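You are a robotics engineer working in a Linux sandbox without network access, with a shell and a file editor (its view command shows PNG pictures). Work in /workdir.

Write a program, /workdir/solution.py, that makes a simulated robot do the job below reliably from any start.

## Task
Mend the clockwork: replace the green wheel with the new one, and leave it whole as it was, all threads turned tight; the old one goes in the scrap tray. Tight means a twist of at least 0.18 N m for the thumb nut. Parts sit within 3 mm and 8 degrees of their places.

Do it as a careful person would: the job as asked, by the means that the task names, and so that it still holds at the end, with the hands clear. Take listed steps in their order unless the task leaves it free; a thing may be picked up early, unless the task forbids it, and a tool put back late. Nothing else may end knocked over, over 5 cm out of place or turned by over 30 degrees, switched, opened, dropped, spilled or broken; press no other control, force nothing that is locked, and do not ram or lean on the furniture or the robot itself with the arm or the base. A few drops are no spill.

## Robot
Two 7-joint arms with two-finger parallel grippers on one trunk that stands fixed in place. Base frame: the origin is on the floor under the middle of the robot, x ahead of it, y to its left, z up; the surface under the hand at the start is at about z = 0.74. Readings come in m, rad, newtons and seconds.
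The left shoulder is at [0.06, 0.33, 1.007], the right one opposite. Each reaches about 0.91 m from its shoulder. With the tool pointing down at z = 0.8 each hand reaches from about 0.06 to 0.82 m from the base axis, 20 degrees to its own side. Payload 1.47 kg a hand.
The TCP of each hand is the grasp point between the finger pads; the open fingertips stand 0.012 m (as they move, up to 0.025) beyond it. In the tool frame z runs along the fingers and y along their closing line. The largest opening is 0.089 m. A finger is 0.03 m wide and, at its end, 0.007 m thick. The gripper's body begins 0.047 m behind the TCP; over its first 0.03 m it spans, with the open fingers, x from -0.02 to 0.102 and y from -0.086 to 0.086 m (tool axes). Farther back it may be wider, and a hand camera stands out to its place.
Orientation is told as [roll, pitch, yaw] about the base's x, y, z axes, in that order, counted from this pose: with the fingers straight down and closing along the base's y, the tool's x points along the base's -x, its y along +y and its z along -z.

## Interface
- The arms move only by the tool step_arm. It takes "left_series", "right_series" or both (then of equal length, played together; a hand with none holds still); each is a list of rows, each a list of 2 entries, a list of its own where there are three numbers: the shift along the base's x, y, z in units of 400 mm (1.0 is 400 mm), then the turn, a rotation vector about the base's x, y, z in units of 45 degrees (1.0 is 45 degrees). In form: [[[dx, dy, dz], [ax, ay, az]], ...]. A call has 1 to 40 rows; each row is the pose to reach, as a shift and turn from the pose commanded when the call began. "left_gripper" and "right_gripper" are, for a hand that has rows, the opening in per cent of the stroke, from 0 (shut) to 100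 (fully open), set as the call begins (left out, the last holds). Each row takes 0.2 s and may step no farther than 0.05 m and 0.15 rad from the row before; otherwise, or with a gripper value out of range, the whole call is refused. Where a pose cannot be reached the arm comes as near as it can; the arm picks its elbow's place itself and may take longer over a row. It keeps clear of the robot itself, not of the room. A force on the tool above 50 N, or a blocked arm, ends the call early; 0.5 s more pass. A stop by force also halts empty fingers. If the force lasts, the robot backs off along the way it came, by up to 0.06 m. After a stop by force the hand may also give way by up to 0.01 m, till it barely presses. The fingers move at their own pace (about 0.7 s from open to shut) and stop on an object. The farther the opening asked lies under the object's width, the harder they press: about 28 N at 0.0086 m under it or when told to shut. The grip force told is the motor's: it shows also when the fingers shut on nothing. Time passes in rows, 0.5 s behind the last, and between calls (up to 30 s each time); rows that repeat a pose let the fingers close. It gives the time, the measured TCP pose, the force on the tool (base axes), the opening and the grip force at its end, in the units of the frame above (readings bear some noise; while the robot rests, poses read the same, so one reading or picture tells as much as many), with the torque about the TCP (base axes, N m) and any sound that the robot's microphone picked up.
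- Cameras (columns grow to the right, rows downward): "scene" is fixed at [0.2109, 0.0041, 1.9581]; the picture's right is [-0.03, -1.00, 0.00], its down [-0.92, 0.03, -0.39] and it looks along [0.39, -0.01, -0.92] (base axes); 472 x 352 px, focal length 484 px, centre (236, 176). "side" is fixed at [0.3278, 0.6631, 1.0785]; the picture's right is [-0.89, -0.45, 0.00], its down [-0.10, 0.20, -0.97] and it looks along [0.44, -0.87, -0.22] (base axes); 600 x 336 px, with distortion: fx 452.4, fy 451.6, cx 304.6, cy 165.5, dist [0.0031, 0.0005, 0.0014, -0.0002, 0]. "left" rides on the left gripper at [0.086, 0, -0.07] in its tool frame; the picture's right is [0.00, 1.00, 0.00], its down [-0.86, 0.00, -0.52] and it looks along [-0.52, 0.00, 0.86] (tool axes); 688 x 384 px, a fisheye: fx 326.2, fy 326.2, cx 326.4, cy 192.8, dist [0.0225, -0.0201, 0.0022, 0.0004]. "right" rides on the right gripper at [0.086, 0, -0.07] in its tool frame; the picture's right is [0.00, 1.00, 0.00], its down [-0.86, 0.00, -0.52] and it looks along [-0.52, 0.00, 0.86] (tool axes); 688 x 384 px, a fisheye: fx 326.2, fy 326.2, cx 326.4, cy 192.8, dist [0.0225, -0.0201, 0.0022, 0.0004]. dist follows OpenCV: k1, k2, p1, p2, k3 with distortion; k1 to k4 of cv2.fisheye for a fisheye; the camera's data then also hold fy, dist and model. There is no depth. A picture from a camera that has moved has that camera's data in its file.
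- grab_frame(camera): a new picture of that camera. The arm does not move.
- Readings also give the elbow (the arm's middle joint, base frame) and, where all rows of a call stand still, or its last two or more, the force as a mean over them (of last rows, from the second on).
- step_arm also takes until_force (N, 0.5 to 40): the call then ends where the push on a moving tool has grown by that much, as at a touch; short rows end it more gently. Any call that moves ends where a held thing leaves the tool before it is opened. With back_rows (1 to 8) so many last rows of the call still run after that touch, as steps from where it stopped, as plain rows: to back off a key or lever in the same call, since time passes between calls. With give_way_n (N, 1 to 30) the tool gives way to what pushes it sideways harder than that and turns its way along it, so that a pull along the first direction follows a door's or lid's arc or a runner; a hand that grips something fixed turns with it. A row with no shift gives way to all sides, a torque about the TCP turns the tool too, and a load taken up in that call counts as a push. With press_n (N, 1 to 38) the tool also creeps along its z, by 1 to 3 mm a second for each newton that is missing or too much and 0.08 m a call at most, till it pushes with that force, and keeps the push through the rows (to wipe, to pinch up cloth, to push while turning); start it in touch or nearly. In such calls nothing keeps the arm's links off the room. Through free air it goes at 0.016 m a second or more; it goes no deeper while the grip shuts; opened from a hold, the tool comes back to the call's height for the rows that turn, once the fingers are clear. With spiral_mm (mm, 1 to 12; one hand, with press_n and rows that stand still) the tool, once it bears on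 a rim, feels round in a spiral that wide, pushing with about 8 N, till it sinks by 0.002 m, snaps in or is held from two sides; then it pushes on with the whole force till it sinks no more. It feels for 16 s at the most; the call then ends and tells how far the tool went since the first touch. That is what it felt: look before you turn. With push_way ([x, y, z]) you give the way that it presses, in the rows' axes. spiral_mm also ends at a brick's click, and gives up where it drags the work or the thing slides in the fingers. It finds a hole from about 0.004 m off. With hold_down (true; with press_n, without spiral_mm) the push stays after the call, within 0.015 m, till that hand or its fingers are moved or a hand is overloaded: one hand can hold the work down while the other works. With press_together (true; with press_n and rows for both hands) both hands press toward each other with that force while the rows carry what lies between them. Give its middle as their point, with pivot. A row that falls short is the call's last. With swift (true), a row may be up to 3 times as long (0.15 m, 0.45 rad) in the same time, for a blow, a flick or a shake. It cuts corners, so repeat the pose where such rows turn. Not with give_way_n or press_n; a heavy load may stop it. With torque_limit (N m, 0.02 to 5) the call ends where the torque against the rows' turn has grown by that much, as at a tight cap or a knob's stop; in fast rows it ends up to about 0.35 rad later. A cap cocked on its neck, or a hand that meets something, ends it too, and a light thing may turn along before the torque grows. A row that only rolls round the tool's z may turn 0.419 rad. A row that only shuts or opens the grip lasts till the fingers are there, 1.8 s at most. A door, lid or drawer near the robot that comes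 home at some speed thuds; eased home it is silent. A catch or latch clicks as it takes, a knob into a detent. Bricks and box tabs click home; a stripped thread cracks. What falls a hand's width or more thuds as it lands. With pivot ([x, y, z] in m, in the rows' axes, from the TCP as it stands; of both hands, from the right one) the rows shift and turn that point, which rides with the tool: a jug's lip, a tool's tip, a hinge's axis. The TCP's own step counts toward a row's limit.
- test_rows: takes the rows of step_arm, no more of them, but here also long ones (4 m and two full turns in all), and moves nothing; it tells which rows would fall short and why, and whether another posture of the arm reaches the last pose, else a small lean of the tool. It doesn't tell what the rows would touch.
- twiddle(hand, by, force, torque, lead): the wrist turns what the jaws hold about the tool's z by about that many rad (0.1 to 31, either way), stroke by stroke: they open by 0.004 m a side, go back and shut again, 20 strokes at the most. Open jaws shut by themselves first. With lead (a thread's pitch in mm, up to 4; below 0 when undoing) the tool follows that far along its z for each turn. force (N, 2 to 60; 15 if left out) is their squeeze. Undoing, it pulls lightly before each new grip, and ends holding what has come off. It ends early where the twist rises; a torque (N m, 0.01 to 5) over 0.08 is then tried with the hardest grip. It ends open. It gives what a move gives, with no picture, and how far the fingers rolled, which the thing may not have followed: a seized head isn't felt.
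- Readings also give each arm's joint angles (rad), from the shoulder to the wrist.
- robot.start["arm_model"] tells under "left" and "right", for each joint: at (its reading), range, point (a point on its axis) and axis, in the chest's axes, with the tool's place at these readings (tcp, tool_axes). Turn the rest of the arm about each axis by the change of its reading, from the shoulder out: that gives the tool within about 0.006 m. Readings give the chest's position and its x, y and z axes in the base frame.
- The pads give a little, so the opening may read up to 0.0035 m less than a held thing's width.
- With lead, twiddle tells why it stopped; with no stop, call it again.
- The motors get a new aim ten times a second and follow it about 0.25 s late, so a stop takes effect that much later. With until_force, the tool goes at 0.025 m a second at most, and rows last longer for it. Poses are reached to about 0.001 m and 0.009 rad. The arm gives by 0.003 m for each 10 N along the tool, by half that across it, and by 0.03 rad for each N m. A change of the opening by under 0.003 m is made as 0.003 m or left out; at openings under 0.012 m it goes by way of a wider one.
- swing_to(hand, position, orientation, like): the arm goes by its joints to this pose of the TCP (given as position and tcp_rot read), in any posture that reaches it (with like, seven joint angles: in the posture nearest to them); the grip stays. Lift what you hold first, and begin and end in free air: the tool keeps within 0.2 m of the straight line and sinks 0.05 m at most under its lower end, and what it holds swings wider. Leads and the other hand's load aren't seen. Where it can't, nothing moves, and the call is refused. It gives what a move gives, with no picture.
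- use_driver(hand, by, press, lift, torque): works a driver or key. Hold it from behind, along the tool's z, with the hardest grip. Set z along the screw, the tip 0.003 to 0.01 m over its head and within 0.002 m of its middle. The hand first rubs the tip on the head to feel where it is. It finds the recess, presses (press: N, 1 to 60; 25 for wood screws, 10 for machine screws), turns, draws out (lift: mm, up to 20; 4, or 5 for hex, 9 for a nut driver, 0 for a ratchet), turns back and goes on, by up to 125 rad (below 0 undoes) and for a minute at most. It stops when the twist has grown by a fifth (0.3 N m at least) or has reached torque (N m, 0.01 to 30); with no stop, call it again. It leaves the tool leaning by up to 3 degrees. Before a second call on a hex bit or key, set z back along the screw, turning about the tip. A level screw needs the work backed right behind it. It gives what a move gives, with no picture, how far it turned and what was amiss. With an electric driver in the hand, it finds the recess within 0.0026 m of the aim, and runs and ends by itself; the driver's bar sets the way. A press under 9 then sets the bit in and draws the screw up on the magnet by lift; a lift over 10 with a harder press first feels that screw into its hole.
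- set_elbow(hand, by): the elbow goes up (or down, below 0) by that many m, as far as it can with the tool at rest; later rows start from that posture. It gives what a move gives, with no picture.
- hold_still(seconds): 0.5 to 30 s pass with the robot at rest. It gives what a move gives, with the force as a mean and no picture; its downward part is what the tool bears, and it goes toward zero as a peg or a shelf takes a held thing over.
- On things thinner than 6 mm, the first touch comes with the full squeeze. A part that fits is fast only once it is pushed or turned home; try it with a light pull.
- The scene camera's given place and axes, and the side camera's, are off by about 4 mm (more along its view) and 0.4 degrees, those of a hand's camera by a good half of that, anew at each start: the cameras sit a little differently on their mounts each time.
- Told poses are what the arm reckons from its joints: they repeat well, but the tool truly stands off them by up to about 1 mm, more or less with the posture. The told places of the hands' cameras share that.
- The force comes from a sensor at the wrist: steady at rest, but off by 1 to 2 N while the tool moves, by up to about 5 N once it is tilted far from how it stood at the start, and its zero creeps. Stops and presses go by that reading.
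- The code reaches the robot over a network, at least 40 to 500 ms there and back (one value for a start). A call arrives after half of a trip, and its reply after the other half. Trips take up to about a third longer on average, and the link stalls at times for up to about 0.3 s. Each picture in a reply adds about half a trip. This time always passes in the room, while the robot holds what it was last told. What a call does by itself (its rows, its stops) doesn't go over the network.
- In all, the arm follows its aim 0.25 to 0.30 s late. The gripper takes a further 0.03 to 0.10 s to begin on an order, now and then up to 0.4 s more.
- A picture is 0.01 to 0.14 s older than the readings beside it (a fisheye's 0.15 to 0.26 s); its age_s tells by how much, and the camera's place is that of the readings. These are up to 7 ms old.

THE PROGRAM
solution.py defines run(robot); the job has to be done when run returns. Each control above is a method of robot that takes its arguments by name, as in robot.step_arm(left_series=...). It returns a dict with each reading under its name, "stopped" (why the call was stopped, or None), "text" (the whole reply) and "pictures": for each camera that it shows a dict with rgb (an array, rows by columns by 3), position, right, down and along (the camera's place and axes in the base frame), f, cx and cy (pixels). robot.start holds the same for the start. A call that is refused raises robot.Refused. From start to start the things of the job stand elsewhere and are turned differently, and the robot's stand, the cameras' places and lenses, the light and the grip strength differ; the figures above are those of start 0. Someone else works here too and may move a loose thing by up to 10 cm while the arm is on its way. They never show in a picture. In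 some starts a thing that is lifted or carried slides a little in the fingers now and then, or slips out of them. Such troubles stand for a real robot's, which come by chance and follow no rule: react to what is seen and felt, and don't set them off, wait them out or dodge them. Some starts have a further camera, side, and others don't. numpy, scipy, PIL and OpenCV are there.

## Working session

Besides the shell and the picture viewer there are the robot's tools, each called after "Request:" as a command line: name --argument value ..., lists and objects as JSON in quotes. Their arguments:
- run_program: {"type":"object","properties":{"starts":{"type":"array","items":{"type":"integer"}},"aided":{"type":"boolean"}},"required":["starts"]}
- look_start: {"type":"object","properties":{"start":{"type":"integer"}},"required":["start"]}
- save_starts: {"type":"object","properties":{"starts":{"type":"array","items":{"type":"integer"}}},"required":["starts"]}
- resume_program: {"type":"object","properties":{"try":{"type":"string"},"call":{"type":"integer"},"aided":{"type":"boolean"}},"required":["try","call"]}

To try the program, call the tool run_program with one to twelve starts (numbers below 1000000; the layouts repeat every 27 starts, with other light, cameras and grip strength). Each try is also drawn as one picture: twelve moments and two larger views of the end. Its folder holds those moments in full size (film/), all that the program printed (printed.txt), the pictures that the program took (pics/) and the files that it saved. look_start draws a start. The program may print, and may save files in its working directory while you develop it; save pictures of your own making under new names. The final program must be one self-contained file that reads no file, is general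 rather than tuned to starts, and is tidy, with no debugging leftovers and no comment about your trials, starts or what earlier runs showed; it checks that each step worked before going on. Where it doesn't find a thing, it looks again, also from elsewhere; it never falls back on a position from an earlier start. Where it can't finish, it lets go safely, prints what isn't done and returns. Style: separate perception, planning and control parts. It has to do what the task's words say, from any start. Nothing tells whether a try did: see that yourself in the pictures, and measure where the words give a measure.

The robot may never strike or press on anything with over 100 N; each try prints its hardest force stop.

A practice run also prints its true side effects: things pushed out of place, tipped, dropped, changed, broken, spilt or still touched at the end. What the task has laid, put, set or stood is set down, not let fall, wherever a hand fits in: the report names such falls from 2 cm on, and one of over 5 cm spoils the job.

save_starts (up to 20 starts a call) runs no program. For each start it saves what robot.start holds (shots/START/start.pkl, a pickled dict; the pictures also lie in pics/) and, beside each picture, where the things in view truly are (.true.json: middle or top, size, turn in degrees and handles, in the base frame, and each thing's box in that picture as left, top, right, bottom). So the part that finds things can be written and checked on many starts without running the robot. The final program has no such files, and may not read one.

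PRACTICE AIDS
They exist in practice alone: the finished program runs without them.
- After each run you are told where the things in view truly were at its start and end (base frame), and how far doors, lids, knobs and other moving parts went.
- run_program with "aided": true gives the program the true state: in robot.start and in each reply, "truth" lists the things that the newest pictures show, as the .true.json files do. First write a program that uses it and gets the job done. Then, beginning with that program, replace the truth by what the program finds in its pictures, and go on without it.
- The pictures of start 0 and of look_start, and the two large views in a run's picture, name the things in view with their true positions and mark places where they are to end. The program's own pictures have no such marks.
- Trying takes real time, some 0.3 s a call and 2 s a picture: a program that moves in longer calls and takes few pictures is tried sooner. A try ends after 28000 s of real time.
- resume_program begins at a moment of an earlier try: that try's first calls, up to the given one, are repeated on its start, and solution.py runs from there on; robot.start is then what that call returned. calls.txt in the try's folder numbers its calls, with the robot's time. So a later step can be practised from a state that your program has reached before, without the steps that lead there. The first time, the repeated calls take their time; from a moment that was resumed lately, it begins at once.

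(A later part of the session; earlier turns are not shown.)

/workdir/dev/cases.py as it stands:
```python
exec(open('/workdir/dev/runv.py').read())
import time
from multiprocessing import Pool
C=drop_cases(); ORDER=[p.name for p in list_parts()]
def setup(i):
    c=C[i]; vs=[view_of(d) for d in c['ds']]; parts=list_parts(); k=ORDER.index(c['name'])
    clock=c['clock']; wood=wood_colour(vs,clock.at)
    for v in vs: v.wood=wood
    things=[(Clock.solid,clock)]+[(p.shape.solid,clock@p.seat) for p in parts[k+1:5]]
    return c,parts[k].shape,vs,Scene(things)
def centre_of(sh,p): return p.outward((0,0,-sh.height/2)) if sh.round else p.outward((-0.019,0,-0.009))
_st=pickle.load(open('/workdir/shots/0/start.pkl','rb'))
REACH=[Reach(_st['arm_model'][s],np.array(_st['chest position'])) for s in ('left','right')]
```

```bash
cd /workdir && cat src/a_head.py src/b_shapes.py
```

```text
"""Mend the clockwork: swap the green wheel for the new one and screw the clock together again.

Parts of this file: geometry, the things' shapes, perception, planning, control, the job.
"""
import copy
from dataclasses import dataclass, field
from functools import cached_property, reduce
from itertools import islice, product

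import cv2
import numpy as np
from scipy.ndimage import gaussian_filter1d, maximum_filter
from scipy.spatial.transform import Rotation

TABLE = 0.74
UP = np.array([0.0, 0.0, 1.0])


# ======================================================================== geometry

def unit(v):
    v = np.asarray(v, float)
    return v / np.maximum(np.linalg.norm(v, axis=-1, keepdims=True), 1e-12)


def turn(rotvec):
    return Rotation.from_rotvec(rotvec).as_matrix()


def wrap(angle):
    return (angle + np.pi) % (2 * np.pi) - np.pi


def gap(a, b):
    """Level distance between two places."""
    return np.linalg.norm(np.asarray(a)[..., :2] - np.asarray(b)[..., :2], axis=-1)


def ramp(x, low, high):
    return np.clip((x - low) / (high - low), 0, 1)


def lattice(*ticks):
    """All points with these values along x, y and z."""
    return np.stack(np.meshgrid(*ticks, indexing="ij"), -1).reshape(-1, len(ticks))


def directions(count):
    """Unit vectors spread evenly over the sphere."""
    z = 1 - (2 * np.arange(count) + 1) / count
    angle = np.arange(count) * np.pi * (3 - np.sqrt(5))
    return np.c_[np.sqrt(1 - z ** 2) * np.cos(angle), np.sqrt(1 - z ** 2) * np.sin(angle), z]


def angle_between(axes, other):
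    return Rotation.from_matrix(axes @ other.T).magnitude()


def leaning(axis):
    """The shortest turn that takes the upright to that axis."""
    return turn(unit(np.cross(UP, axis) + (1e-9, 0, 0)) * np.arccos(np.clip(axis[2], -1, 1)))


class Pose:
    """A place and a turn. Every frame here has its z up when the thing stands upright."""

    def __init__(self, at=(0, 0, 0), axes=np.eye(3)):
        self.at = np.array(at, float)
        self.axes = np.array(axes, float)

    @staticmethod
    def level(at, yaw=0.0):
        return Pose(at, turn(yaw * UP))

    def __matmul__(self, other):
        return Pose(self.outward(other.at), self.axes @ other.axes)

    def inverse(self):
        return Pose(-self.at @ self.axes, self.axes.T)

    def outward(self, points):
        return np.asarray(points) @ self.axes.T + self.at

    def inward(self, points):
        return (np.asarray(points) - self.at) @ self.axes

    def nudged(self, change):
        """Shifted along and turned about its own axes."""
        return self @ Pose(change[:3], turn(change[3:6]))

    def shifted(self, by):
        return Pose(self.at + by, self.axes)

    def at_height(self, z):
        return Pose([*self.at[:2], z], self.axes)

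    def upright(self):
        return Pose.level(self.at, self.yaw)

    @property
    def yaw(self):
        return np.arctan2(self.axes[1, 0] - self.axes[0, 1], self.axes[0, 0] + self.axes[1, 1])

    @property
    def tilt(self):
        return np.arccos(np.clip(self.axes[2, 2], -1, 1))


def behind_box(eye, points, low, high):
    """Which points an axis-aligned box hides from the eye."""
    ray = points - eye
    ray = np.where(np.abs(ray) < 1e-9, 1e-9, ray)
    a, b = (np.array(low) - eye) / ray, (np.array(high) - eye) / ray
    enter, leave = np.minimum(a, b).max(-1), np.maximum(a, b).min(-1)
    return (enter < leave) & (enter < 0.995) & (leave > 0)


def finger_length(opening):
    """How far the fingertips stand below the TCP."""
    return np.interp(opening, [0, 0.011, 0.027, 0.04, 0.053, 0.089], [0.024, 0.0247, 0.0249, 0.024, 0.022, 0.012])


# ======================================================================== the things' shapes

BRIGHTER = np.array([0.45, 0.4, 0.15])
BLUER = np.array([0.0, 0.15, 0.85])
ANY_CHANGE = np.zeros(3)
BRASS, GREEN, STEEL, BLUE = range(4)


class Edges:
    """Points on a thing's edges: place, direction, outward normal, and the change of colour outward."""

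    def __init__(self, at, along, out, tone):
        self.at = np.asarray(at, float)
        self.along, self.out, self.tone = (np.broadcast_to(v, self.at.shape).astype(float) for v in (along, out, tone))

    def fields(self):
        return self.at, self.along, self.out, self.tone

    def __getitem__(self, which):
        return Edges(*(values[which] for values in self.fields()))

    def __add__(self, other):
        return join([self, other])

    def facing(self, eye, slope):
        """Those whose wall below leans away from the eye by no more than that slope."""
        to_eye = eye - self.at
        return self[(to_eye * self.out).sum(1) > slope * np.abs(to_eye[:, 2])]

    def past(self, eye, low, high):
        return self[~behind_box(eye, self.at, low, high)]


def join(edges):
    return Edges(*(np.vstack(values) for values in zip(*(part.fields() for part in edges))))


def ring(centre, radius, count, tone=ANY_CHANGE):
    angle = (np.arange(count) + 0.5) * 2 * np.pi / count
    out = np.c_[np.cos(angle), np.sin(angle), 0 * angle]
    return Edges(np.array(centre) + radius * out, np.cross(UP, out), out, tone)


def line(a, b, count, out, tone=ANY_CHANGE):
    return Edges(np.linspace(a, b, count), unit(np.subtract(b, a)), out, tone)


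def signed_distance(*beyond):
    """The distance from a solid, given how far points stand out beyond each pair of its faces."""
    return np.sqrt(sum(np.maximum(d, 0) ** 2 for d in beyond)) + np.minimum(reduce(np.maximum, beyond), 0)


@dataclass(frozen=True)
class Drum:
    """An upright cylinder, or with a bore a tube."""
    radius: float
    bottom: float
    top: float
    material: int = BRASS
    bore: float = -1.0
    x: float = 0.0
    y: float = 0.0

    def distance(self, points):
        r, z = np.hypot(points[..., 0] - self.x, points[..., 1] - self.y), points[..., 2]
        return signed_distance(np.maximum(r - self.radius, self.bore - r), np.maximum(z - self.top, self.bottom - z))

    def creases(self):
        return join([ring((self.x, self.y, z), r, round(12 + 1200 * r))
                     for r in (self.radius, self.bore) if r > 0 for z in (self.bottom, self.top)])

    def flanks(self, eye):
        """The two lines at which the wall turns away from the eye."""
        ray = eye - (self.x, self.y, self.top)
        aside = np.hypot(*ray[:2])
        count = int(500 * (self.top - self.bottom) * aside / np.linalg.norm(ray))
        if count < 3:
            return []
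        angles = np.arctan2(ray[1], ray[0]) + np.array([1, -1]) * np.arccos(min(self.radius / aside, 1))
        out = np.repeat(np.c_[np.cos(angles), np.sin(angles), [0, 0]], count, 0)
        z = np.tile(np.linspace(self.top - 0.001, self.bottom + 0.001, count), 2)
        return [Edges(self.radius * out + z[:, None] * UP + (self.x, self.y, 0), UP, out, ANY_CHANGE)]

    def core(self):
        r = (self.radius + max(self.bore, 0)) / 2
        levels = np.linspace(self.top, self.bottom, 2 + round((self.top - self.bottom) / 0.005))[1:-1]
        return np.vstack([ring((self.x, self.y, z), r, round(1400 * r)).at for z in levels])


@dataclass(frozen=True)
class Slab:
    """A box along the axes."""
    low: tuple
    high: tuple
    material: int = BRASS

    def distance(self, points):
        return signed_distance(*np.moveaxis(np.maximum(points - self.high, self.low - points), -1, 0))

    def creases(self):
        middle, half = np.add(self.high, self.low) / 2, np.subtract(self.high, self.low) / 2
        return join([line(middle + half * (side - way), middle + half * (side + way), 3 + round(500 * half @ way), side)
                     for way in np.eye(3) for side in lattice(*[(0,) if k else (-1, 1) for k in way])])

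    def flanks(self, eye):
        return []

    def core(self):
        return lattice(*[np.linspace(a, b, 2 + max(round((b - a) / 0.008), 1))[1:-1] for a, b in zip(self.low, self.high)])


class Solid:
    """A thing made of drums and slabs."""

    def __init__(self, *pieces):
        self.pieces = pieces

    def distance(self, points):
        return np.min([piece.distance(points) for piece in self.pieces], axis=0)

    @cached_property
    def creases(self):
        creases = join([piece.creases() for piece in self.pieces])
        return creases[sum(piece.distance(creases.at) < 1e-4 for piece in self.pieces) == 1]

    @cached_property
    def core(self):
        """Points inside the thing, and the material at each."""
        cores = [piece.core() for piece in self.pieces]
        return np.vstack(cores), np.repeat([piece.material for piece in self.pieces], [len(core) for core in cores])

    def edges(self, eye):
        """The edges that the thing itself does not hide from the eye."""
        edges = join([self.creases] + [flank for piece in self.pieces for flank in piece.flanks(eye)])
        steps = np.r_[0.0008, 0.002, np.arange(0.004, 0.04, 0.003)][:, None]
        return edges[self.distance(edges.at[:, None] + steps * unit(eye - edges.at)[:, None]).min(1) > -0.0002]


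class Scene:
    """The table and the solids that are known to stand on it, each with its pose."""

    def __init__(self, things):
        self.things = things

    def room(self, points):
        """The distance from the things alone."""
        return np.min([solid.distance(pose.inward(points)) for solid, pose in self.things], axis=0)

    def distance(self, points):
        return np.minimum(self.room(points), points[..., 2] - TABLE)

    def hides(self, eye, points):
        steps = np.arange(0.004, 0.1, 0.003)[:, None]
        return self.distance(points[:, None] + steps * unit(eye - points)[:, None]).min(1) < 0


class Clock:
    """Origin on the table under the middle pin; the bridge runs along y, the dial lies toward +x."""
    base = (-0.052, 0.112, 0.105)
    plate = (-0.0449, 0.1045, 0.098)
    plate_top = 0.026
    dial, dial_radius = (0.0685, 0.0, 0.032), 0.0312
    steel_pin, middle_pin, barrel_pin, stud = -0.034, 0.0, 0.038, 0.081
    bridge_top, pin_top, stud_top, nut_top = 0.073, 0.072, 0.084, 0.088
    solid = Solid(Slab((-0.052, -0.105, 0), (0.112, 0.105, 0.023)), Slab((-0.0449, -0.098, 0.023), (0.1045, 0.098, 0.026)),
                  Drum(0.033, 0.026, 0.032, x=0.0685), Drum(0.019, 0.026, 0.038, x=0.064, y=-0.065), Drum(0.01, 0.038, 0.047, x=0.064, y=-0.065),
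                  Drum(0.032, 0.028, 0.032, y=0.038), Drum(0.027, 0.032, 0.039, y=0.038), Drum(0.005, 0.039, 0.064, y=0.038), Drum(0.0065, 0.064, 0.067, y=0.038),
                  *[Drum(0.002, 0.026, 0.072, y=y) for y in (-0.034, 0.0, 0.038)],
                  *[Drum(0.0025, 0.068, 0.084, y=y) for y in (-0.081, 0.081)],
                  *[Drum(0.006, 0.026, 0.068, y=y) for y in (-0.081, 0.081)])

    @classmethod
    def edges(cls, eye):
        (front, back, side), z = cls.plate, cls.plate_top
        rim = join([line((front, -0.09, z), (front, 0.09, z), 40, (-1, 0, 0), -BRIGHTER),
                    line((back, -0.09, z), (back, 0.09, z), 40, (1, 0, 0), -BRIGHTER),
                    line((-0.04, side, z), (0.1, side, z), 30, (0, 1, 0), -BRIGHTER),
                    line((-0.04, -side, z), (0.1, -side, z), 30, (0, -1, 0), -BRIGHTER)])
        rim = rim.facing(eye, -0.35).past(eye, (0.028, -0.085, 0.03), (0.1, 0.032, 0.06))
        edges = rim + ring(cls.dial, cls.dial_radius, 70, -BLUER)
        edges = edges.past(eye, (-0.014, -0.097, 0.06), (0.014, 0.097, 0.09))
        edges = edges.past(eye, (-0.027, -0.06, 0.03), (0.027, 0.07, 0.055))
        for y in (cls.stud, -cls.stud):
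            edges = edges.past(eye, (-0.008, y - 0.008, 0.03), (0.008, y + 0.008, 0.07))
        return edges

    @classmethod
    def whole_edges(cls, eye):
        """With the pivot holes of the bridge and the bores of the nuts."""
        holes = [ring((0, y, cls.bridge_top), 0.0029, 12, BRIGHTER) for y in (cls.steel_pin, cls.middle_pin, cls.barrel_pin)]
        holes += [ring((0, y, cls.nut_top), 0.003, 12, BRIGHTER) for y in (cls.stud, -cls.stud)]
        return cls.edges(eye) + join(holes).past(eye, (-0.008, 0.008, 0.073), (0.008, 0.03, 0.087))


class Tray:
    """Origin on the table under its middle."""
    side, rim, floor = 0.13, 0.022, 0.004
    solid = Solid(Slab((-0.065, -0.065, 0), (0.065, 0.065, 0.004)),
                  *[Slab((x - 0.003, -0.065, 0), (x + 0.003, 0.065, 0.022)) for x in (-0.064, 0.064)],
                  *[Slab((-0.065, y - 0.003, 0), (0.065, y + 0.003, 0.022)) for y in (-0.064, 0.064)])


def pinches_round(width, *levels):
    return [((0, 0, z), way, width) for z in levels for way in ring(UP, 1, 36).out]


def pinches_along(way, width, *middles):
    return [(middle, sign * np.array(way), width) for middle in middles for sign in (1, -1)]


class Shape:
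    """What is known of a kind of part. Its origin is in the middle of its top.

    width, grip_depth: its usual grip from above. travel: how far it slides down its pin.
    pinches: all ways to grip it, each as the middle between the pads, the closing line and the width.
    tipping: the tilts past which it falls into its next way of lying. telling: the least score of a true sighting.
    """
    round, outline, tries = True, np.zeros((1, 3)), 40
    attitudes = [leaning(axis) for axis in directions(220)]


class Wheel(Shape):
    """A hub, a spoked disc that far below the hub's top, and a pinion."""
    height, width, bore, rim = 0.041, 0.014, 0.0026, 0.0048
    travel, tipping, telling = Clock.pin_top - Clock.plate_top, (0.31, 1.55, 2.8), 0.34

    def __init__(self, radius, disc, grip_depth, material):
        self.radius, self.disc, self.grip_depth, self.material = radius, disc, grip_depth, material
        self.middle = np.array([0, 0, -disc - 0.002])
        self.solid = Solid(Drum(self.width / 2, -disc, 0, material, self.bore),
                           Drum(radius - 0.0002, -disc - 0.004, -disc, material, radius - self.rim),
                           Drum(0.0069, -self.height, -disc - 0.004, STEEL, self.bore))
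        self.pinches = (pinches_round(self.width, -0.004) + pinches_round(2 * radius - 0.001, self.middle[2])
                        + pinches_round(0.0138, 0.005 - self.height))

    def edges(self, eye):
        hub, window = self.width / 2, self.radius - self.rim
        upper = ring((0, 0, -self.disc), window, 90).past(eye, (-hub, -hub, -self.disc), (hub, hub, 0))
        return upper + ring((0, 0, 0), hub, 30) + ring((0, 0, 0), self.bore, 30, BRIGHTER)


class Nut(Shape):
    """A knurled head over a short collar."""
    radius, height, width, bore, grip_depth, material = 0.013, 0.015, 0.0255, 0.003, 0.0118, BRASS
    pitch, thread, travel = 0.001, 0.006, Clock.stud_top - Clock.bridge_top
    middle, tipping, telling = np.array([0, 0, -0.0055]), (1.15, 2.05), 0.44
    solid = Solid(Drum(0.0126, -0.011, 0, BRASS, bore), Drum(0.007, -height, -0.011, BRASS, bore))
    pinches = pinches_round(width, -0.003, -0.008) + pinches_along(UP, height, (0, 0, -height / 2))

    @classmethod
    def edges(cls, eye):
        return ring((0, 0, 0), 0.0126, 50) + ring((0, 0, 0), cls.bore, 30, BRIGHTER)


class Bridge(Shape):
    """A long strip under a blue block, by which it is held; x runs toward the nearer end."""
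    radius, height, width, grip_depth, travel, material = 0.012, 0.018, 0.015, 0.011, 0.016, BLUE
    block, plate, ends, half_width = 0.019, -0.013, (-0.113, 0.075), 0.01
    round, outline, tries = False, np.linspace((ends[0], 0, 0), (ends[1], 0, 0), 11), 4
    middle, tipping, telling = np.array([0, 0, -0.0065]), (1.1, 2.6), 0.45
    attitudes = Rotation.from_euler("xyz", lattice((0, 103, 180, -103), range(-24, 25, 8), range(0, 360, 6)), degrees=True).as_matrix()
    solid = Solid(Slab((-0.011, -width / 2, plate), (0.011, width / 2, 0), BLUE),
                  Slab((ends[0], -half_width, -height), (ends[1], half_width, plate)))
    pinches = (pinches_along((0, 1, 0), width, (0, 0, -0.005)) + pinches_along((1, 0, 0), 0.022, (0, 0, -0.004))
               + pinches_along((0, 1, 0), 2 * half_width, *lattice((-0.045, -0.018, 0.015), [0], [-0.0155]))
               + pinches_along(UP, height + plate, *lattice((-0.05, -0.03, 0.03), [0], [-0.0155])))

    @classmethod
    def edges(cls, eye):
        (far, near), w, z = cls.ends, cls.half_width, cls.plate
        edges = [line((far + 0.004, side * w, z), (near - 0.004, side * w, z), 45, (0, side, 0)) for side in (1, -1)]
        edges += [line((x, -0.008, z), (x, 0.008, z), 10, (np.sign(x), 0, 0)) for x in cls.ends]
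        edges += [ring((y - cls.block, 0, z), 0.0029, 16)
                  for y in (-Clock.stud, Clock.steel_pin, Clock.middle_pin, Clock.barrel_pin, Clock.stud)]
        return join(edges).past(eye, (-0.011, -0.008, z), (0.011, 0.008, 0))


class OverturnedBridge(Bridge):
    """The bridge on its back, where the strip hides the block."""
    material, middle, tries = BRASS, np.array([0, 0, -0.0155]), 40
    attitudes = Rotation.from_euler("xyz", lattice([180], (-9, 0, 9), range(0, 360, 4)), degrees=True).as_matrix()


BRASS_WHEEL = Wheel(radius=0.026, disc=0.017, grip_depth=0.012, material=BRASS)
GREEN_WHEEL = Wheel(radius=0.026, disc=0.017, grip_depth=0.012, material=GREEN)
STEEL_WHEEL = Wheel(radius=0.023, disc=0.011, grip_depth=0.0088, material=STEEL)
STAND_TOP = 0.012
```

```bash
cd /workdir && cat src/d_plan.py src/e_control.py
```

```text
# ======================================================================== planning

CARRY_HEIGHT = TABLE + Clock.nut_top + 0.007
ENOUGH_SLACK = 0.015
FINGER_ROOM = 0.006


@dataclass(eq=False)
class Part:
    """A part of the job: its seat in the clock's frame, where it was last seen, and how things stand with it.

    standing: loose, upright and free for its usual grip. done: checked in its final place.
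    """
    name: str
    shape: Shape
    seat: Pose
    pose: Pose = None
    seated: bool = True
    lost: bool = False
    standing: bool = False
    done: bool = False
    failed_grasps: list = field(default_factory=list)
    missed_at: list = field(default_factory=list)

    @property
    def fallen(self):
        return not (self.lost or self.seated or self.standing or self.done)

    def distrust(self, hand):
        """The cost of a grasp for being like those that have failed."""
        return sum(0.8 for failed in self.failed_grasps
                   if np.linalg.norm(failed.at - hand.at) < 0.012 and angle_between(failed.axes, hand.axes) < 0.45)


@dataclass(eq=False)
class Hold:
    """A part between the pads: its width there, its pose in the hand's frame as gripped and as last seen, and whether this is its usual grip."""
    part: Part
    width: float
    gripped: Pose
    pose: Pose
    regular: bool

    def points(self):
        return self.pose.outward(self.part.shape.solid.creases.at)


def list_parts():
    hub = Clock.plate_top + Wheel.height
    block = Pose.level((0, Bridge.block, Clock.bridge_top - Bridge.plate), np.pi / 2)
    return (Part("left thumb nut", Nut, Pose((0, Clock.stud, Clock.nut_top))),
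            Part("right thumb nut", Nut, Pose((0, -Clock.stud, Clock.nut_top))),
            Part("bridge", Bridge, block),
            Part("steel wheel", STEEL_WHEEL, Pose((0, Clock.steel_pin, hub))),
            Part("green wheel", GREEN_WHEEL, Pose((0, Clock.middle_pin, hub))),
            Part("new wheel", BRASS_WHEEL, Pose((0, Clock.middle_pin, hub)), seated=False, lost=True))


def is_on(seat, shape, pose):
    """Whether a part in this pose is over its pin or studs."""
    axis = np.vstack([shape.outline, (0, 0, -shape.height)])
    return gap(seat.outward(axis), pose.outward(axis)).max() < 0.004 and pose.tilt < 0.3 and pose.at[2] - seat.at[2] < shape.travel


def standing_pose(shape, pose):
    """The exact pose of a part that stands upright on a level floor, else None."""
    for floor in (0, Tray.floor, STAND_TOP):
        if pose.tilt < (0.15 if shape.round else 0.06) and abs(pose.at[2] - shape.height - TABLE - floor) < 0.002:
            return pose.upright().at_height(TABLE + floor + shape.height)
    return None


class Reach:
    """What one arm can reach, from the lengths of its links."""

    def __init__(self, model, chest):
        shoulder, _, _, elbow, wrist, _, _ = np.array(model["point"])
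        offset = wrist - model["tcp"]
        tool_z = np.array(model["tool_axes"])[2]
        self.shoulder = shoulder + chest
        self.length = np.linalg.norm(elbow - shoulder) + np.linalg.norm(wrist - elbow)
        self.wrist_back = abs(offset @ tool_z)
        self.wrist_aside = np.linalg.norm(np.cross(offset, tool_z))
        self.sign = np.sign(self.shoulder[1])

    def slack(self, hand):
        """How much farther the arm could stretch with the hand in this pose."""
        x, y, z = hand.inward(self.shoulder).T
        return self.length - np.hypot(np.hypot(x, y) - self.wrist_aside, z - self.wrist_back)

    def slack_over(self, place):
        return self.slack(Pose(place * (1, 1, 0) + (TABLE + 0.15) * UP))

    def outward(self, place):
        return unit((place - self.shoulder) * (1, 1, 0))

    def strain(self, hand):
        """How awkward the hand's turn is for the wrist: from 0 to 1 as a rule, endless past the end of its roll."""
        swing = (self.sign * hand.yaw) % (2 * np.pi)
        askew = (1 + self.outward(hand.at) @ unit(hand.axes[:, 2] * (1, 1, 0))) / 2
        rolled = 0.03 * abs(swing - np.pi / 2) + 0.3 * ramp(abs(swing - 2.93), 2.35, 2.7)
        return rolled + askew * (0.5 * hand.tilt + 8 * max(hand.tilt - 0.55, 0)) if 0.25 < swing < 5.6 else np.inf

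    def drawn_in(self, hand):
        """The pose, moved toward the shoulder as far as it takes to reach it."""
        while self.slack(hand) < ENOUGH_SLACK and gap(hand.at, self.shoulder) > 0.3:
            hand = hand.shifted(-0.005 * self.outward(hand.at))
        return hand

    def vantage(self, place, height, swing):
        """A pose from which the hand's camera, at that height over the table, looks down on the place."""
        axes = turn(self.sign * swing * UP)
        ahead = 0.086 - 0.33 * height
        return self.drawn_in(Pose([*(place + ahead * axes[:, 0])[:2], TABLE + height - 0.07], axes))


@dataclass(eq=False)
class Grasp:
    """The hand's pose on something of that width; on the way there, the fingers are open by room on each side."""
    hand: Pose
    width: float
    room: float = FINGER_ROOM

    FINGER = np.vstack([lattice(np.linspace(-0.015, 0.015, 9), np.linspace(0, thickness, 3), levels)
                        for thickness, levels in ((0.007, (0, 0.004, 0.008)), (0.015, np.arange(0.012, 0.034, 0.005)),
                                                  (0.04, (0.036, 0.046, 0.058)))])
    BODY = np.vstack([lattice(np.linspace(-0.02, 0.02, 5), np.linspace(-0.086, 0.086, 17), [0.047]),
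                      lattice(np.linspace(-0.102, -0.03, 8), np.linspace(-0.035, 0.035, 8), [0.047])]
                     + [ring(z * UP, 0.05, 24).at for z in np.arange(0.09, 0.22, 0.025)])

    def fingers(self, room, points=FINGER):
        finger = points + (0, self.width / 2 + room, -finger_length(self.width))
        return self.hand.outward(np.vstack([finger, finger * (1, -1, 1)]))

    def corners(self):
        """The points of the gripper that come lowest, however it leans."""
        body = [(x, side * y, 0.043) for x, y in ((0.024, 0.09), (-0.024, 0.09), (-0.106, 0.039)) for side in (1, -1)]
        return np.vstack([self.fingers(0, lattice((-0.015, 0.015), (0, 0.007 + self.room), [0])), self.hand.outward(body)])

    def clearance(self, scene, way):
        """The least distance from the gripper to the things, here and as it backs out along that way."""
        path = np.array([0, 0.01, 0.025, 0.045, 0.07])[:, None, None] * way
        return min(scene.room(self.fingers(self.room) + path).min(), scene.room(self.hand.outward(self.BODY) + path).min() - 0.005)


def cheapest(options, extra):
    """Of pairs of cost and option, the best once an extra cost is added that is slow to work out. Gives such a pair."""
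    best = (np.inf, None)
    for cost, option in sorted(options, key=lambda pair: pair[0]):
        if cost >= best[0]:
            break
        best = min(best, (cost + extra(option), option), key=lambda pair: pair[0])
    return best


def grip_for(shape, pose, yaw):
    """The hand's pose, at that yaw, for the usual grip on an upright part."""
    return Pose.level(pose.at + (finger_length(shape.width) - shape.grip_depth) * UP, yaw)


def facing(shape, pose, yaw):
    """The upright pose of a part; a round one has no yaw of its own and takes the one given."""
    return Pose.level(pose.at, yaw if shape.round else pose.yaw)


def plan_grip(reach, part, scene):
    """The hand's pose for the usual grip on a standing part, clear of other things; None where there is no room."""
    shape, pose = part.shape, part.pose

    def cramped(hand):
        room = Grasp(hand, shape.width).clearance(scene, UP)
        return 60 * max(0.015 - room, 0) if room > 0.001 and reach.slack(hand.shifted(0.03 * UP)) > 0.003 else np.inf

    yaws = np.radians(np.arange(0, 360, 10)) if shape.round else pose.yaw + np.array([0, np.pi])
    hands = [grip_for(shape, pose, yaw) for yaw in yaws]
    return cheapest([(reach.strain(hand) + part.distrust(hand), hand) for hand in hands], cramped)[1]


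def leaning_ups(pitches, rolls):
    """The upright as a hand sees it that leans by these angles; a pitch below 0 raises its camera."""
    return np.stack([np.sin(pitches) * np.cos(rolls), np.sin(rolls), np.cos(pitches) * np.cos(rolls)], -1)


def plan_righting(shape, held, grasp):
    """How the hand should lean to set its load down as near to upright as can be: the cost, and the upright in its frame."""
    x, y, z = axis = held.axes[:, 2]
    pitches, rolls = lattice(np.radians(np.arange(-55, 31, 5)), np.radians(np.arange(-40, 41, 8))).T
    ups = leaning_ups(np.r_[np.clip(np.arctan2(x, z), pitches[0], pitches[-1]), pitches],
                      np.r_[np.clip(np.arcsin(np.clip(y, -1, 1)), rolls[0], rolls[-1]), rolls])
    tilt = np.arccos(np.clip(ups @ axis, -1, 1))
    points = np.vstack([held.outward(shape.solid.creases.at[::4]), grasp.hand.inward(grasp.corners())])
    fall = ups @ held.outward(shape.middle) - (ups @ points.T).min(1) - shape.radius
    cost = (sum(ramp(tilt, limit - 0.22, limit - 0.04) for limit in shape.tipping)
            + 0.5 * tilt + 0.25 * np.arccos(ups[:, 2]) + 70 * np.maximum(fall - 0.001, 0))
    return cost.min(), ups[cost.argmin()]


def grasps_on(shape, pose):
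    """All grasps on a part with the hand no more than a little aslant, each with the cost of its being insecure."""
    for middle, way, width in shape.pinches:
        y = pose.axes @ way
        if abs(y[2]) > 0.55:
            continue
        x = unit(np.cross(y, UP))
        for pitch in np.radians(np.arange(-32, 33, 8)):
            axes = np.c_[x, y, np.cross(x, y)] @ turn((0, pitch, 0))
            for aside, depth in product((0, 0.004, -0.004, 0.008, -0.008, 0.012, -0.012), (0.0025, 0.005, 0.008)):
                hand = Pose(pose.outward(middle) - axes @ (aside, 0, depth - finger_length(width)), axes)
                yield 2500 * aside ** 2 + 16000 * (0.008 - depth) ** 2 + 0.5 * abs(y[2]), Grasp(hand, width)


def plan_rescue(reach, part, scene):
    """The cost and the grasp by which a fallen or hemmed-in part is best picked up and brought nearer to standing."""
    shape, pose = part.shape, part.pose

    def risk(grasp):
        if shape.solid.distance(pose.inward(grasp.fingers(0.002))).min() < 0.001:
            return np.inf
        room = min(grasp.clearance(scene, grasp.hand.axes[:, 2]), grasp.corners()[:, 2].min() - TABLE + 0.001)
        return 250 * max(0.004 - room, 0) if room > 0.0003 else np.inf

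    options = []
    for cost, grasp in grasps_on(shape, pose):
        hand = grasp.hand
        if grasp.corners()[:, 2].min() > TABLE + 0.0005 and reach.slack(backed_off(hand)) > 0.005:
            cost += reach.strain(hand) + part.distrust(hand) + plan_righting(shape, hand.inverse() @ pose, grasp)[0]
            options += [(cost, grasp), (cost + 0.25, Grasp(hand, grasp.width, 0.003))]
    if not options:
        return np.inf, None
    tips = lattice((-0.015, 0, 0.015), (0, 0.007), (0, 0.03))
    free = scene.room(np.array([grasp.fingers(grasp.room, tips) for _, grasp in options])).min(1) > 0
    return cheapest([option for option, is_free in zip(options, free) if is_free], risk)


def backed_off(hand):
    """The pose, drawn back along the fingers until they are above everything on the table."""
    return hand.shifted(hand.axes[:, 2] * max(CARRY_HEIGHT + 0.03 - hand.at[2], 0.04) / hand.axes[2, 2])


def plan_exit(shape, pose, grasp, scene):
    """The way along which a grasped part comes free most easily."""
    points = np.vstack([pose.outward(shape.solid.creases.at), grasp.fingers(0)])
    steps = np.array([0.006, 0.012, 0.02, 0.03])[:, None, None]
    ways = [UP, grasp.hand.axes[:, 2]] + [unit(out + rise * UP) for rise in (1.5, 0.3) for out in ring(UP, 1, 12).out]
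    return max(ways, key=lambda way: min(scene.room(points + steps * way).min(), 0.001) + 0.001 * way[2])


def plan_parking(hold, near, clock, reaches, clutter, scene):
    """The hand's pose for setting its load on bare table in front of the clock: close to a place, in easy reach of these arms."""
    shape, reach = hold.part.shape, reaches[0]
    grasp = Grasp(Pose(), hold.width)
    up = plan_righting(shape, hold.pose, grasp)[1]
    height = -(np.vstack([hold.points(), grasp.corners()]) @ up).min()
    spots = clock.outward(lattice(np.arange(-0.17, -0.095, 0.01), np.arange(-0.24, 0.241, 0.015), [0.01]))
    clutter_at, options = clutter.within(shape.radius + 0.018), []
    for yaw in near.yaw + np.radians(np.arange(0, 360, 15)):
        axes = turn(yaw * UP) @ leaning(up).T
        offsets = (Pose(axes=axes) @ hold.pose).outward(shape.outline + shape.middle) * (1, 1, 0)
        places = (spots - offsets.mean(0)) * (1, 1, 0) + (TABLE + height) * UP
        points = spots[:, None] + offsets - offsets.mean(0)
        slack = np.min([other.slack_over(spots) for other in reaches] + [reach.slack(Pose(places + 0.1 * UP, axes))], axis=0)
        cost = (gap(spots, near.at) + 10 * np.maximum(clutter_at(points).max(0) - 0.035, 0) + 30 * np.maximum(0.03 - slack, 0)
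                + 20 * np.maximum(0.04 + shape.radius - scene.room(points).min(1), 0) + 0.01 * abs(wrap(yaw - near.yaw))
                + 3 * np.maximum(-0.15 - clock.inward(points)[..., 0].min(1), 0))
        for k in np.argsort(cost)[:40]:
            hand = Pose(places[k], axes)
            options.append((cost[k] + 0.3 * reach.strain(hand), hand))
    return cheapest(options, lambda hand: 60 * max(0.012 - min(Grasp(hand, hold.width).clearance(scene, way)
                                                                for way in (UP, hand.axes[:, 2])), 0))[1]


def plan_scrapping(reach, tray, hold):
    """The hand's pose for standing its load in the tray; at the end of the arm's reach, on the near side and leaning a little."""
    outward = reach.outward(tray.at)
    for inset, lean in ((0, 0), (0.012, 0), (0.012, 0.07), (0.012, 0.14), (0.018, 0.22), (0.022, 0.32)):
        foot = Pose(tray.at + Tray.floor * UP - inset * outward, turn(lean * np.cross(outward, UP)))
        pose = foot @ Pose.level(hold.part.shape.height * UP, reach.sign * np.pi / 2)
        if reach.slack(pose.shifted(0.06 * UP)) > ENOUGH_SLACK:
            break
    return pose @ hold.pose.inverse()


def search_pattern(step):
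    """Level offsets to try a part at: the aim itself twice, then a ring round it."""
    return np.vstack([np.zeros((2, 3)), ring((0, 0, 0), step, 6).at[[0, 3, 1, 4, 2, 5]]])


# ======================================================================== control

class Mishap(Exception):
    """A step did not go as planned; it may be tried again."""


class Link:
    """The robot, with its latest readings."""

    def __init__(self, robot):
        self.robot = robot
        self.readings = robot.start

    def call(self, control, **arguments):
        """Runs a control and gives the reason why it stopped early, if it did."""
        try:
            self.readings = getattr(self.robot, control)(**arguments)
        except self.robot.Refused as refusal:
            raise Mishap(f"{control} was refused: {refusal}") from refusal
        return self.readings["stopped"]

    def picture(self, camera):
        return self.robot.grab_frame(camera=camera)["pictures"][camera]


class Hand:
    """One arm with its gripper and camera. The hand's frame has z up the fingers and y along their closing line.

    mount, wood, clock: how its camera sits, how the table looks to it, and where it finds the clock.
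    """
    STROKE, SHUT, ROLL_LIMIT = 0.089, 0.002, 2.72
    EASY_POSTURE = [0.8, -0.25, -0.35, 2.1, -0.08, 1.3, -2.4]

    def __init__(self, link, side):
        self.link, self.side = link, side
        self.reach = Reach(link.readings["arm_model"][side], np.array(link.readings["chest position"]))
        self.sign = self.reach.sign
        self.rest_pose = Pose.level((0.36, self.sign * 0.36, TABLE + 0.28), self.sign * 0.6)
        self.mount, self.wood, self.clock = np.zeros(6), None, None
        self.hold = None

    def read(self, name):
        return self.link.readings[f"{self.side}_{name}"]

    @property
    def pose(self):
        return Pose(self.read("position"), Rotation.from_euler("xyz", self.read("tcp_rot")).as_matrix())

    def look(self):
        return View(self.link.picture(self.side), self.pose, self.read("opening"), self.wood).mounted(self.mount)

    # ---------------------------------------------------------------- moving

    def glide(self, shift=(0, 0, 0), rotvec=(0, 0, 0), stride=0.04, sweep=0.14, rest=0, opening=None, **options):
        """A straight shift and turn from the commanded pose. Gives the reason why it stopped early, if it did."""
        count = int(np.clip(np.ceil(max(np.linalg.norm(shift) / stride, np.linalg.norm(rotvec) / sweep)), 1, 40 - rest))
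        whole = np.array([np.divide(shift, 0.4), np.divide(rotvec, np.pi / 4)])
        options[f"{self.side}_series"] = [(whole * min(k / count, 1)).tolist() for k in range(1, count + rest + 1)]
        if opening is not None:
            options[f"{self.side}_gripper"] = min(100 * opening / self.STROKE, 100)
        stopped = self.link.call("step_arm", **options)
        if self.hold is not None and abs(self.read("opening") - self.hold.width) > 0.003:
            self.note_slip()
        return stopped

    def way_to(self, target):
        """The shift and the turn from the measured pose to that one."""
        here = self.pose
        return target.at - here.at, Rotation.from_matrix(target.axes @ here.axes.T).as_rotvec()

    def roll(self, angle, rise=0.0, **options):
        """Turns the hand about the upright, counter-clockwise seen from above."""
        return self.glide(rise * UP, angle * UP, sweep=0.4 if self.pose.tilt < 0.03 else 0.14, **options)

    def room_to_roll(self, way):
        """How far the wrist can still roll that way (1 or -1), as a signed angle."""
        return way * self.ROLL_LIMIT - self.sign * self.read("joint angles")[6]

    def swing_toward(self, yaw):
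        """The roll that brings the hand to a yaw without passing the end of the wrist's range."""
        joint = self.read("joint angles")[6]
        now = joint + 2.95 + wrap(self.sign * self.pose.yaw - joint - 2.95)
        return self.sign * ((self.sign * yaw + 0.3) % (2 * np.pi) - 0.3 - now)

    def move(self, target, **options):
        """Goes straight to a pose through free air."""
        angle = self.swing_toward(target.yaw)
        stopped = self.roll(angle) if abs(angle) > 1.2 else None
        stopped = stopped or self.glide(*self.way_to(target), **options)
        shift, rotvec = self.way_to(target)
        if stopped or np.linalg.norm(shift) > 0.01 or np.linalg.norm(rotvec) > 0.15:
            raise Mishap(f"the {self.side} hand did not get to its goal ({stopped or 'out of reach'})")

    def carrying_height(self, *attitudes):
        """The lowest height of the TCP at which the gripper and its load pass over the clock, upright or in these attitudes."""
        points = Grasp(Pose(-0.005 * UP), min(self.read("opening"), 0.04), 0.025).corners()
        if self.hold is not None:
            points = np.vstack([Grasp(Pose(), self.hold.width).corners(), self.hold.points()])
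        return CARRY_HEIGHT - min((points @ axes[2]).min() for axes in (np.eye(3), *attitudes))

    def travel(self, target, **options):
        """Goes up, across with the hand upright and above everything on the table, and down to a pose."""
        here = self.pose
        if gap(here.at, target.at) > 0.015 or angle_between(here.axes, target.axes) > 0.2:
            z = self.carrying_height(here.axes, target.axes)
            start, end = here.at_height(max(z, here.at[2])), target.at_height(max(z, target.at[2]))
            for post, is_needed in ((start, here.at[2] < z - 0.002), (start.upright(), here.tilt > 0.1),
                                    (end.upright(), target.tilt > 0.1), (end, target.at[2] < z - 0.002)):
                if is_needed:
                    self.move(self.reach.drawn_in(post), stride=0.025 if post is start else 0.04)
        self.move(target, stride=0.03, rest=2, **options)

    def settle(self, target):
        """Corrects the last fraction of a millimetre."""
        for gain in (1.0, 0.8, 0.7, 0.6):
            shift, rotvec = self.way_to(target)
            if np.linalg.norm(shift[:2]) < 0.0003 and abs(shift[2]) < 0.0007 and np.linalg.norm(rotvec) < 0.004:
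                return
            self.glide(gain * shift, gain * rotvec, stride=0.01)

    def feel(self, shift, force, stride=0.004):
        """A shift that ends at a touch of that force; says whether it met something."""
        return bool(self.glide(shift, stride=stride, until_force=force))

    def feel_to(self, z, force, stride=0.004):
        return self.feel((z - self.pose.at[2]) * UP, force, stride)

    def withdraw(self):
        """Backs the empty hand out along its fingers."""
        if self.pose.at[2] < CARRY_HEIGHT + 0.03:
            self.feel(self.reach.drawn_in(backed_off(self.pose)).at - self.pose.at, 8)

    def retire(self):
        if np.linalg.norm(self.pose.at - self.rest_pose.at) > 0.02:
            self.travel(self.rest_pose)

    def unwind(self):
        """Brings the arm to its resting place in an easy posture."""
        try:
            self.link.call("swing_to", hand=self.side, position=self.rest_pose.at.tolist(),
                           orientation=[0.0, 0.0, float(self.rest_pose.yaw)], like=self.EASY_POSTURE)
        except Mishap:
            self.retire()

    # ---------------------------------------------------------------- gripping

    def holds(self, width):
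        return max(width - 0.005, self.SHUT) < self.read("opening") < width + 0.003

    def note_slip(self):
        """The opening has changed: the load has turned in the fingers or left them."""
        hold = self.hold
        hold.part.pose, hold.width, hold.regular = self.pose.upright(), self.read("opening"), False
        if hold.width < self.SHUT:
            self.hold = None
        raise Mishap(f"the {hold.part.name} slipped")

    def open_for(self, width):
        self.hold = None
        self.glide(opening=width + 2 * FINGER_ROOM)

    def shut_on(self, part, width):
        self.glide(opening=0)
        if not self.holds(width):
            self.glide(opening=max(self.read("opening"), width) + FINGER_ROOM)
            raise Mishap(f"the fingers did not close on the {part.name}")

    def close_on(self, part, grasp, regular=True):
        """Comes in along the fingers round a part and grips it. Gives the hold."""
        goal, way = grasp.hand, grasp.hand.axes[:, 2]
        self.settle(goal.shifted(way * goal.inward(self.pose.at)[2]))
        if not self.feel(-way * goal.inward(self.pose.at)[2], 4):
            self.settle(goal)
        shift, rotvec = self.way_to(goal)
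        if np.linalg.norm(shift) > 0.0025 or np.linalg.norm(rotvec) > 0.1:
            raise Mishap(f"the fingers did not get round the {part.name}")
        self.shut_on(part, grasp.width)
        gripped = goal.inverse() @ (facing(part.shape, part.pose, goal.yaw) if regular else part.pose)
        return Hold(part, self.read("opening"), gripped, gripped, regular)

    def let_go(self):
        """Lowers whatever is between the fingers until it touches, and opens."""
        self.hold = None
        if self.read("gripper_force") > 5 and self.read("opening") > self.SHUT:
            self.feel_to(TABLE, 2)
            self.glide(opening=self.read("opening") + FINGER_ROOM)

    def twist_tight(self, torque):
        """Turns a nut on with the hardest grip; says whether the twist reached the torque. Ends open."""
        stopped = self.link.call("twiddle", hand=self.side, by=9.0, force=60, torque=torque, lead=1000 * Nut.pitch)
        return "rose to the torque" in (stopped or "")
```

```bash
cd /workdir && cat dev/log.py dev/runv.py dev/slips.py rep.sh; cat t21.py
```

```text
# ---- development logging
import pickle as _pk, time as _time
np.set_printoptions(precision=2, suppress=True, linewidth=200)
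class _D: truth=[]; views=[]; job=None; depth=0; n=0; calls=0; aim=Pose(); err=(0,0)
def _t(): return _D.job.link.readings.get('t',0)
def _log(*a): print('%6.1f #%d'%(_t(),_D.calls),*a)
_pic=Link.picture
def _picture(self,camera):
    r=self.robot.grab_frame(camera=camera); _D.truth=r.get('truth') or []; _D.n+=1; _D.calls+=1
    return r['pictures'][camera]
Link.picture=_picture
_call=Link.call
def _call2(self,control,**a):
    _D.calls+=1; s=_call(self,control,**a)
    ex={k:v for k,v in self.readings.items() if 'sound' in k or 'heard' in k or 'microphone' in k}
    if ex: _log('   SOUND',ex)
    if s and 'as much as was asked' not in s and 'torque grew' not in s: _log('   stop:',control,s[:160])
    return s
Link.call=_call2
_look=Hand.look
_P=lambda p:p and (p.at,p.axes)
def _look2(self):
    v=_look(self); j=_D.job
    _D.views.append(dict(n=_D.n,t=_t(),side=self.side,at=v.hand.at,axes=v.hand.axes,opening=v.opening,mount=self.mount,wood=self.wood,truth=_D.truth,load=self.hold and self.hold.part.name,held=self.hold and _P(self.hold.pose),clock=_P(self.clock),tray=_P(j.tray),parts=[(p.name,_P(p.pose),p.seated,p.lost,p.standing) for p in j.parts]))
    _pk.dump(_D.views,open('views.pkl','wb')); return v
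Hand.look=_look2
_N={'left thumb nut':'thumb nut','right thumb nut':'thumb nut','bridge':'clock bridge'}
def _true(name,at):
    ts=[t for t in _D.truth if t['name']==_N.get(name,name)]
    if not ts: return ''
    t=min(ts,key=lambda t:gap(t['centre'],at)); return 'T%s y%d tilt%d'%(t['centre'],t['yaw'],t['tilt'])
def _wrap(owner,name,fn):
    f=getattr(owner,name) if owner else globals()[name]
    def g(*a,**k):
        t0=_time.process_time(); r=f(*a,**k); _D.dt=_time.process_time()-t0; fn(r,*a,**k); return r
    setattr(owner,name,g) if owner else globals().__setitem__(name,g)
_rv=lambda p:Rotation.from_matrix(p.axes).as_rotvec()*1e3
_mid=lambda sh,p:p.outward((0,0,-sh.height/2)) if sh.round else p.outward((-0.019,0,-0.009))
_lean=lambda h:'p%d r%d y%d'%(np.degrees(np.arctan2(h.axes[2,0],h.axes[2,2])),np.degrees(np.arcsin(h.axes[2,1])),np.degrees(h.yaw))
for _n in ('calibrate','refit_clock'): _wrap(None,_n,lambda r,*a:_log('  calib',r.pose.at*1e3,'%.4f q%.2f'%(r.pose.yaw,r.support),r.mount*1e3))
_wrap(None,'fit_clock',lambda r,v,g:_log('  v%d clock'%_D.n,(r.pose.at-g.at)*1e3,'%.1f q%.2f n%d'%(1e3*wrap(r.pose.yaw-g.yaw),r.support,r.count)))
def _held(v,j,h):
    o=h.hold; d=o.gripped.inverse()@o.pose; p=h.pose@o.pose
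    _log('  v%d held'%_D.n,o.pose.at*1e3,'d',d.at*1e3,_rv(d),'tilt%d q%.2f n%d'%(np.degrees(p.tilt),_D.fit.support,_D.fit.count),_mid(o.part.shape,p)*1e3,_true(o.part.name,p.at))
_wrap(Workplace,'check_load',_held)
def _found(r,views,scene,shape,seat,centre,mis):
    n=[p.name for p in _D.job.parts if p.shape is shape][0]
    _log('  v%d find'%_D.n,n,'round',centre[:2]*1e3,'score %.2f'%r.score,r.pose and _mid(shape,r.pose)*1e3,r.pose and 'tilt%d'%np.degrees(r.pose.tilt),_true(n,r.pose.at if r.pose else centre),'%.0fs'%_D.dt)
_wrap(None,'find_part',_found)
_wrap(Workplace,'locate',lambda r,j,p:_log('  located',p.name,'seated' if p.seated else 'standing' if p.standing else 'fallen'))
def _still(r,v,scene,shape,seen,exp):
    n=[p.name for p in _D.job.parts if p.shape is shape][0]
    _log('  v%d confirm'%_D.n,r,'agree %.2f share %.2f'%Sight(v,scene).tally(shape,seen),(seen.at-exp.at)*1e3,_true(n,exp.at))
_wrap(None,'still_there',_still)
_wrap(None,'find_tray',lambda r,*a:_log('  v%d tray'%_D.n,r and r.at*1e3,_true('scrap tray',(0,0))))
def _resc(r,reach,part,scene):
    c,g=r
    if g is None: return _log('  plan',int(reach.sign),'none %.0fs'%_D.dt)
    held=g.hand.inverse()@part.pose; rc,up=plan_righting(part.shape,held,g)
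    _log('  plan',int(reach.sign),'cost %.2f w%.0f room%.0f'%(c,g.width*1e3,g.room*1e3),_lean(g.hand),'after %d'%np.degrees(np.arccos(min(up@held.axes[:,2],1))),'mid',(held.outward(part.shape.middle)+finger_length(g.width)*UP)*1e3,'%.0fs'%_D.dt)
_wrap(None,'plan_rescue',_resc)
_fe=fit_edges
def _fe2(*a):
    r=_D.fit=_fe(*a); _D.best=max(getattr(_D,'best',0),r.support); return r
fit_edges=_fe2
_rp=rise_on_pin
def rise_on_pin(*a):
    _D.best=0; r=_rp(*a); _log('  v%d rise'%_D.n,r and '%.2f'%(r*1e3),'q%.2f'%_D.best); return r
_wrap(None,'plan_parking',lambda r,hold,near,clock,reaches,cl,sc:r and _log('  spot',r.at*1e3,_lean(r),'part tilt %d'%np.degrees((r@hold.pose).tilt),'clutter %.3f'%cl.within(hold.part.shape.radius+0.018)((r@hold.pose).outward(hold.part.shape.outline)).max(),'%.0fs'%_D.dt))
def _settle(r,h,t): _D.err=(h.pose.at-t.at)*1e3,_rv(Pose((0,0,0),h.pose.axes@t.axes.T)); _D.aim=t
_wrap(Hand,'settle',_settle)
_fl=Hand.feel
def _feel(h,shift,force,stride=0.004):
    to=h.pose.at+shift; r=_fl(h,shift,force,stride)
    if r or stride<0.002: _log('  feel',h.side[0],'to %.1f got %.1f'%(to[2]*1e3,h.pose.at[2]*1e3),r,'xy err',(h.pose.at-_D.aim.at)[:2]*1e3 if gap(h.pose.at,_D.aim.at)<0.005 else '','F',h.read('wrist_force'),'M',h.read('moment'))
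    return r
Hand.feel=_feel
_wrap(Job,'unscrew',lambda r,j,h,p,ri:_log('  off at',h.pose.at*1e3))
_wrap(Hand,'close_on',lambda r,h,p,*a:_log('  grip',h.side,p.name,h.pose.at*1e3,'op',h.read('opening'),'gf',h.read('gripper_force'),'F',h.read('wrist_force'),'j',h.read('joint angles') if h.pose.tilt>0.1 else ''))
_tt=Hand.twist_tight
def _tt2(h,q):
    z=h.pose.at[2]; r=_tt(h,q); _log('  twist',r,'z %.1f'%(z*1e3),h.link.readings['text'][:0],{k:v for k,v in h.link.readings.items() if 'torque' in k or 'twist' in k or 'roll' in k or 'stroke' in k}); return r
Hand.twist_tight=_tt2
_att=Job.attempt
def _att2(j,label,step,*args):
    _D.job=j
    if not label.startswith(('clear','empty')): _log('==',label)
    return _att(j,label,step,*args)
Job.attempt=_att2
_run=run
def run(robot):
    _run(robot)
    print(' '*2500+'.')
exec(open('/workdir/dev/load.py').read())
import os,re
from PIL import Image
def run_views(run):
    """the hand views of a run, by picture counter"""
    D=pickle.load(open('/workdir/runs/%s/views.pkl'%run,'rb'))
    files=sorted((f for f in glob.glob('/workdir/runs/%s/pics/*.png'%run) if not os.path.basename(f).startswith('000_')),key=lambda f:int(os.path.basename(f).split('_')[0]))
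    out={}
    for d in D:
        d['file']=files[d['n']-1]; out[d['n']]=d
    return out
def view_of(d,mounted=True):
    pic=json.load(open(d['file'][:-4]+'.json')); pic['rgb']=np.array(Image.open(d['file']).convert('RGB'))
    v=View(pic,Pose(d['at'],d['axes']),d['opening']); v.truth=d['truth']; v.side=d['side']
    return v.mounted(d['mount']) if mounted else v
def drop_cases(prefix='016'):
    out=[]
    for f in sorted(glob.glob('/workdir/runs/%s_start*/notes.pkl'%prefix)):
        run=f.split('/')[-2]; V=run_views(run)
        for name,n0,place in pickle.load(open(f,'rb')):
            ds=[V[n] for n in range(n0,n0+4)]
            tn={'left thumb nut':'thumb nut','right thumb nut':'thumb nut','bridge':'clock bridge'}.get(name,name)
            ts=[t for d in ds for t in d['truth'] if t['name']==tn]
            if tn=='thumb nut' and name.startswith('left'): ts=[t for t in ts if t['centre'][2]<0.815 or abs(t['centre'][1]-place[1])<0.04]
            t=min(ts,key=lambda t:gap(t['centre'],place),default=None)
            out.append(dict(run=run,name=name,ds=ds,place=place,t=t,clock=Pose(*ds[0]['clock'])))
    return out
def crop(v,point,half=45,scale=3):
    c=v.project(np.array(point,float)); M=np.array([[scale,0,scale*(half-c[0])],[0,scale,scale*(half-c[1])]],float)
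    return cv2.warpAffine(v.rgb[...,::-1].astype(np.uint8),M,(int(2*half*scale),)*2,flags=cv2.INTER_CUBIC)

# ---- development: let loads fall on purpose
_gl=Hand.glide
class _S: rng=None; hold=None; at=1e9; n=0; P=0.4; MAX=5
def _glide(h,shift=(0,0,0),rotvec=(0,0,0),stride=0.04,sweep=0.14,rest=0,opening=None,**o):
    if _S.rng is None: _S.rng=np.random.default_rng(int(h.link.robot.start['pictures']['scene']['rgb'].astype(int).sum())%100000)
    if h.hold is not None and h.hold is not _S.hold:
        _S.hold=h.hold; _S.at=_t()+_S.rng.uniform(0.5,7) if h.hold.regular and _S.n<_S.MAX and _S.rng.random()<_S.P else 1e9
    if h.hold is not None and _t()+1.5>_S.at and np.linalg.norm(shift)>0.01:
        _S.at=1e9; _S.n+=1; hold,h.hold=h.hold,None; f=_S.rng.uniform(0.2,0.9)
        if not _gl(h,f*np.array(shift),f*np.array(rotvec),stride,sweep,**o):
            _log('INJECT',hold.part.name,h.pose.at*1e3)
            _gl(h,(1-f)*np.array(shift),(1-f)*np.array(rotvec),stride,sweep,2,hold.width+0.02,**o)
            h.hold=hold
            return _gl(h,opening=0)
        h.hold=hold; return 'touch'
    return _gl(h,shift,rotvec,stride,sweep,rest,opening,**o)
Hand.glide=_glide
#!/bin/sh
for d in /workdir/runs/$1_start${2:-*}; do echo "--- $d"; grep -E "INJECT|Could not|Not done|mended|located|find .* round|plan |stop: step_arm.*force|spot.*p-?[1-9]|confirm False|Error" $d/printed.txt | grep -v "slipped\." | sed 's/left thumb nut round/nut round/; s/ \+/ /g' | cut -c1-170; done
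exec(open('/workdir/dev/cases.py').read())
RR=pickle.load(open('poses.pkl','rb')) if os.path.exists('poses.pkl') else {}
def work(i):
    c,sh,vs,scene=setup(i); t0=time.time(); S=Survey(vs,scene,sh)
    part=[p for p in list_parts() if p.name==c['name']][0]; seat=c['clock']@part.seat
    on=max(S.refine(seat.shifted(r*UP)) for r in np.arange(0,sh.travel,0.003))
    f=S.find(c['place'],0.17)
    out='%d %s %s T%s seat %.2f %s | %.2f %.0fs'%(i,c['run'][9:],c['name'][:5],c['t'] and c['t']['tilt'],on.score,is_on(seat,sh,on.pose),f.score,time.time()-t0)
    if f.pose is None or f.score<sh.telling: return out,None
    p=f.pose; out+=' %s %d'%(np.round(c['clock'].inward(centre_of(sh,p))*1e3).astype(int),np.degrees(p.tilt))
    if c['t']: out+=' %.0fmm'%(1e3*np.linalg.norm(centre_of(sh,p)-c['t']['centre']))
    out+=' 1v'+''.join('%d'%still_there(v,scene,sh,fit_lying([v],sh,p).pose,p) for v in vs)
    return out,(i,p.at,p.axes)
idx=[int(a) for a in sys.argv[1:]] or [i for i,c in enumerate(C) if i not in(18,19,20,21,35,36,37,38)]
R=[]
with Pool(2) as P:
    for s,r in P.imap(work,idx): print(s,flush=True); R+=[r] if r else []
if len(idx)>20: pickle.dump(R,open('poses.pkl','wb'))
```

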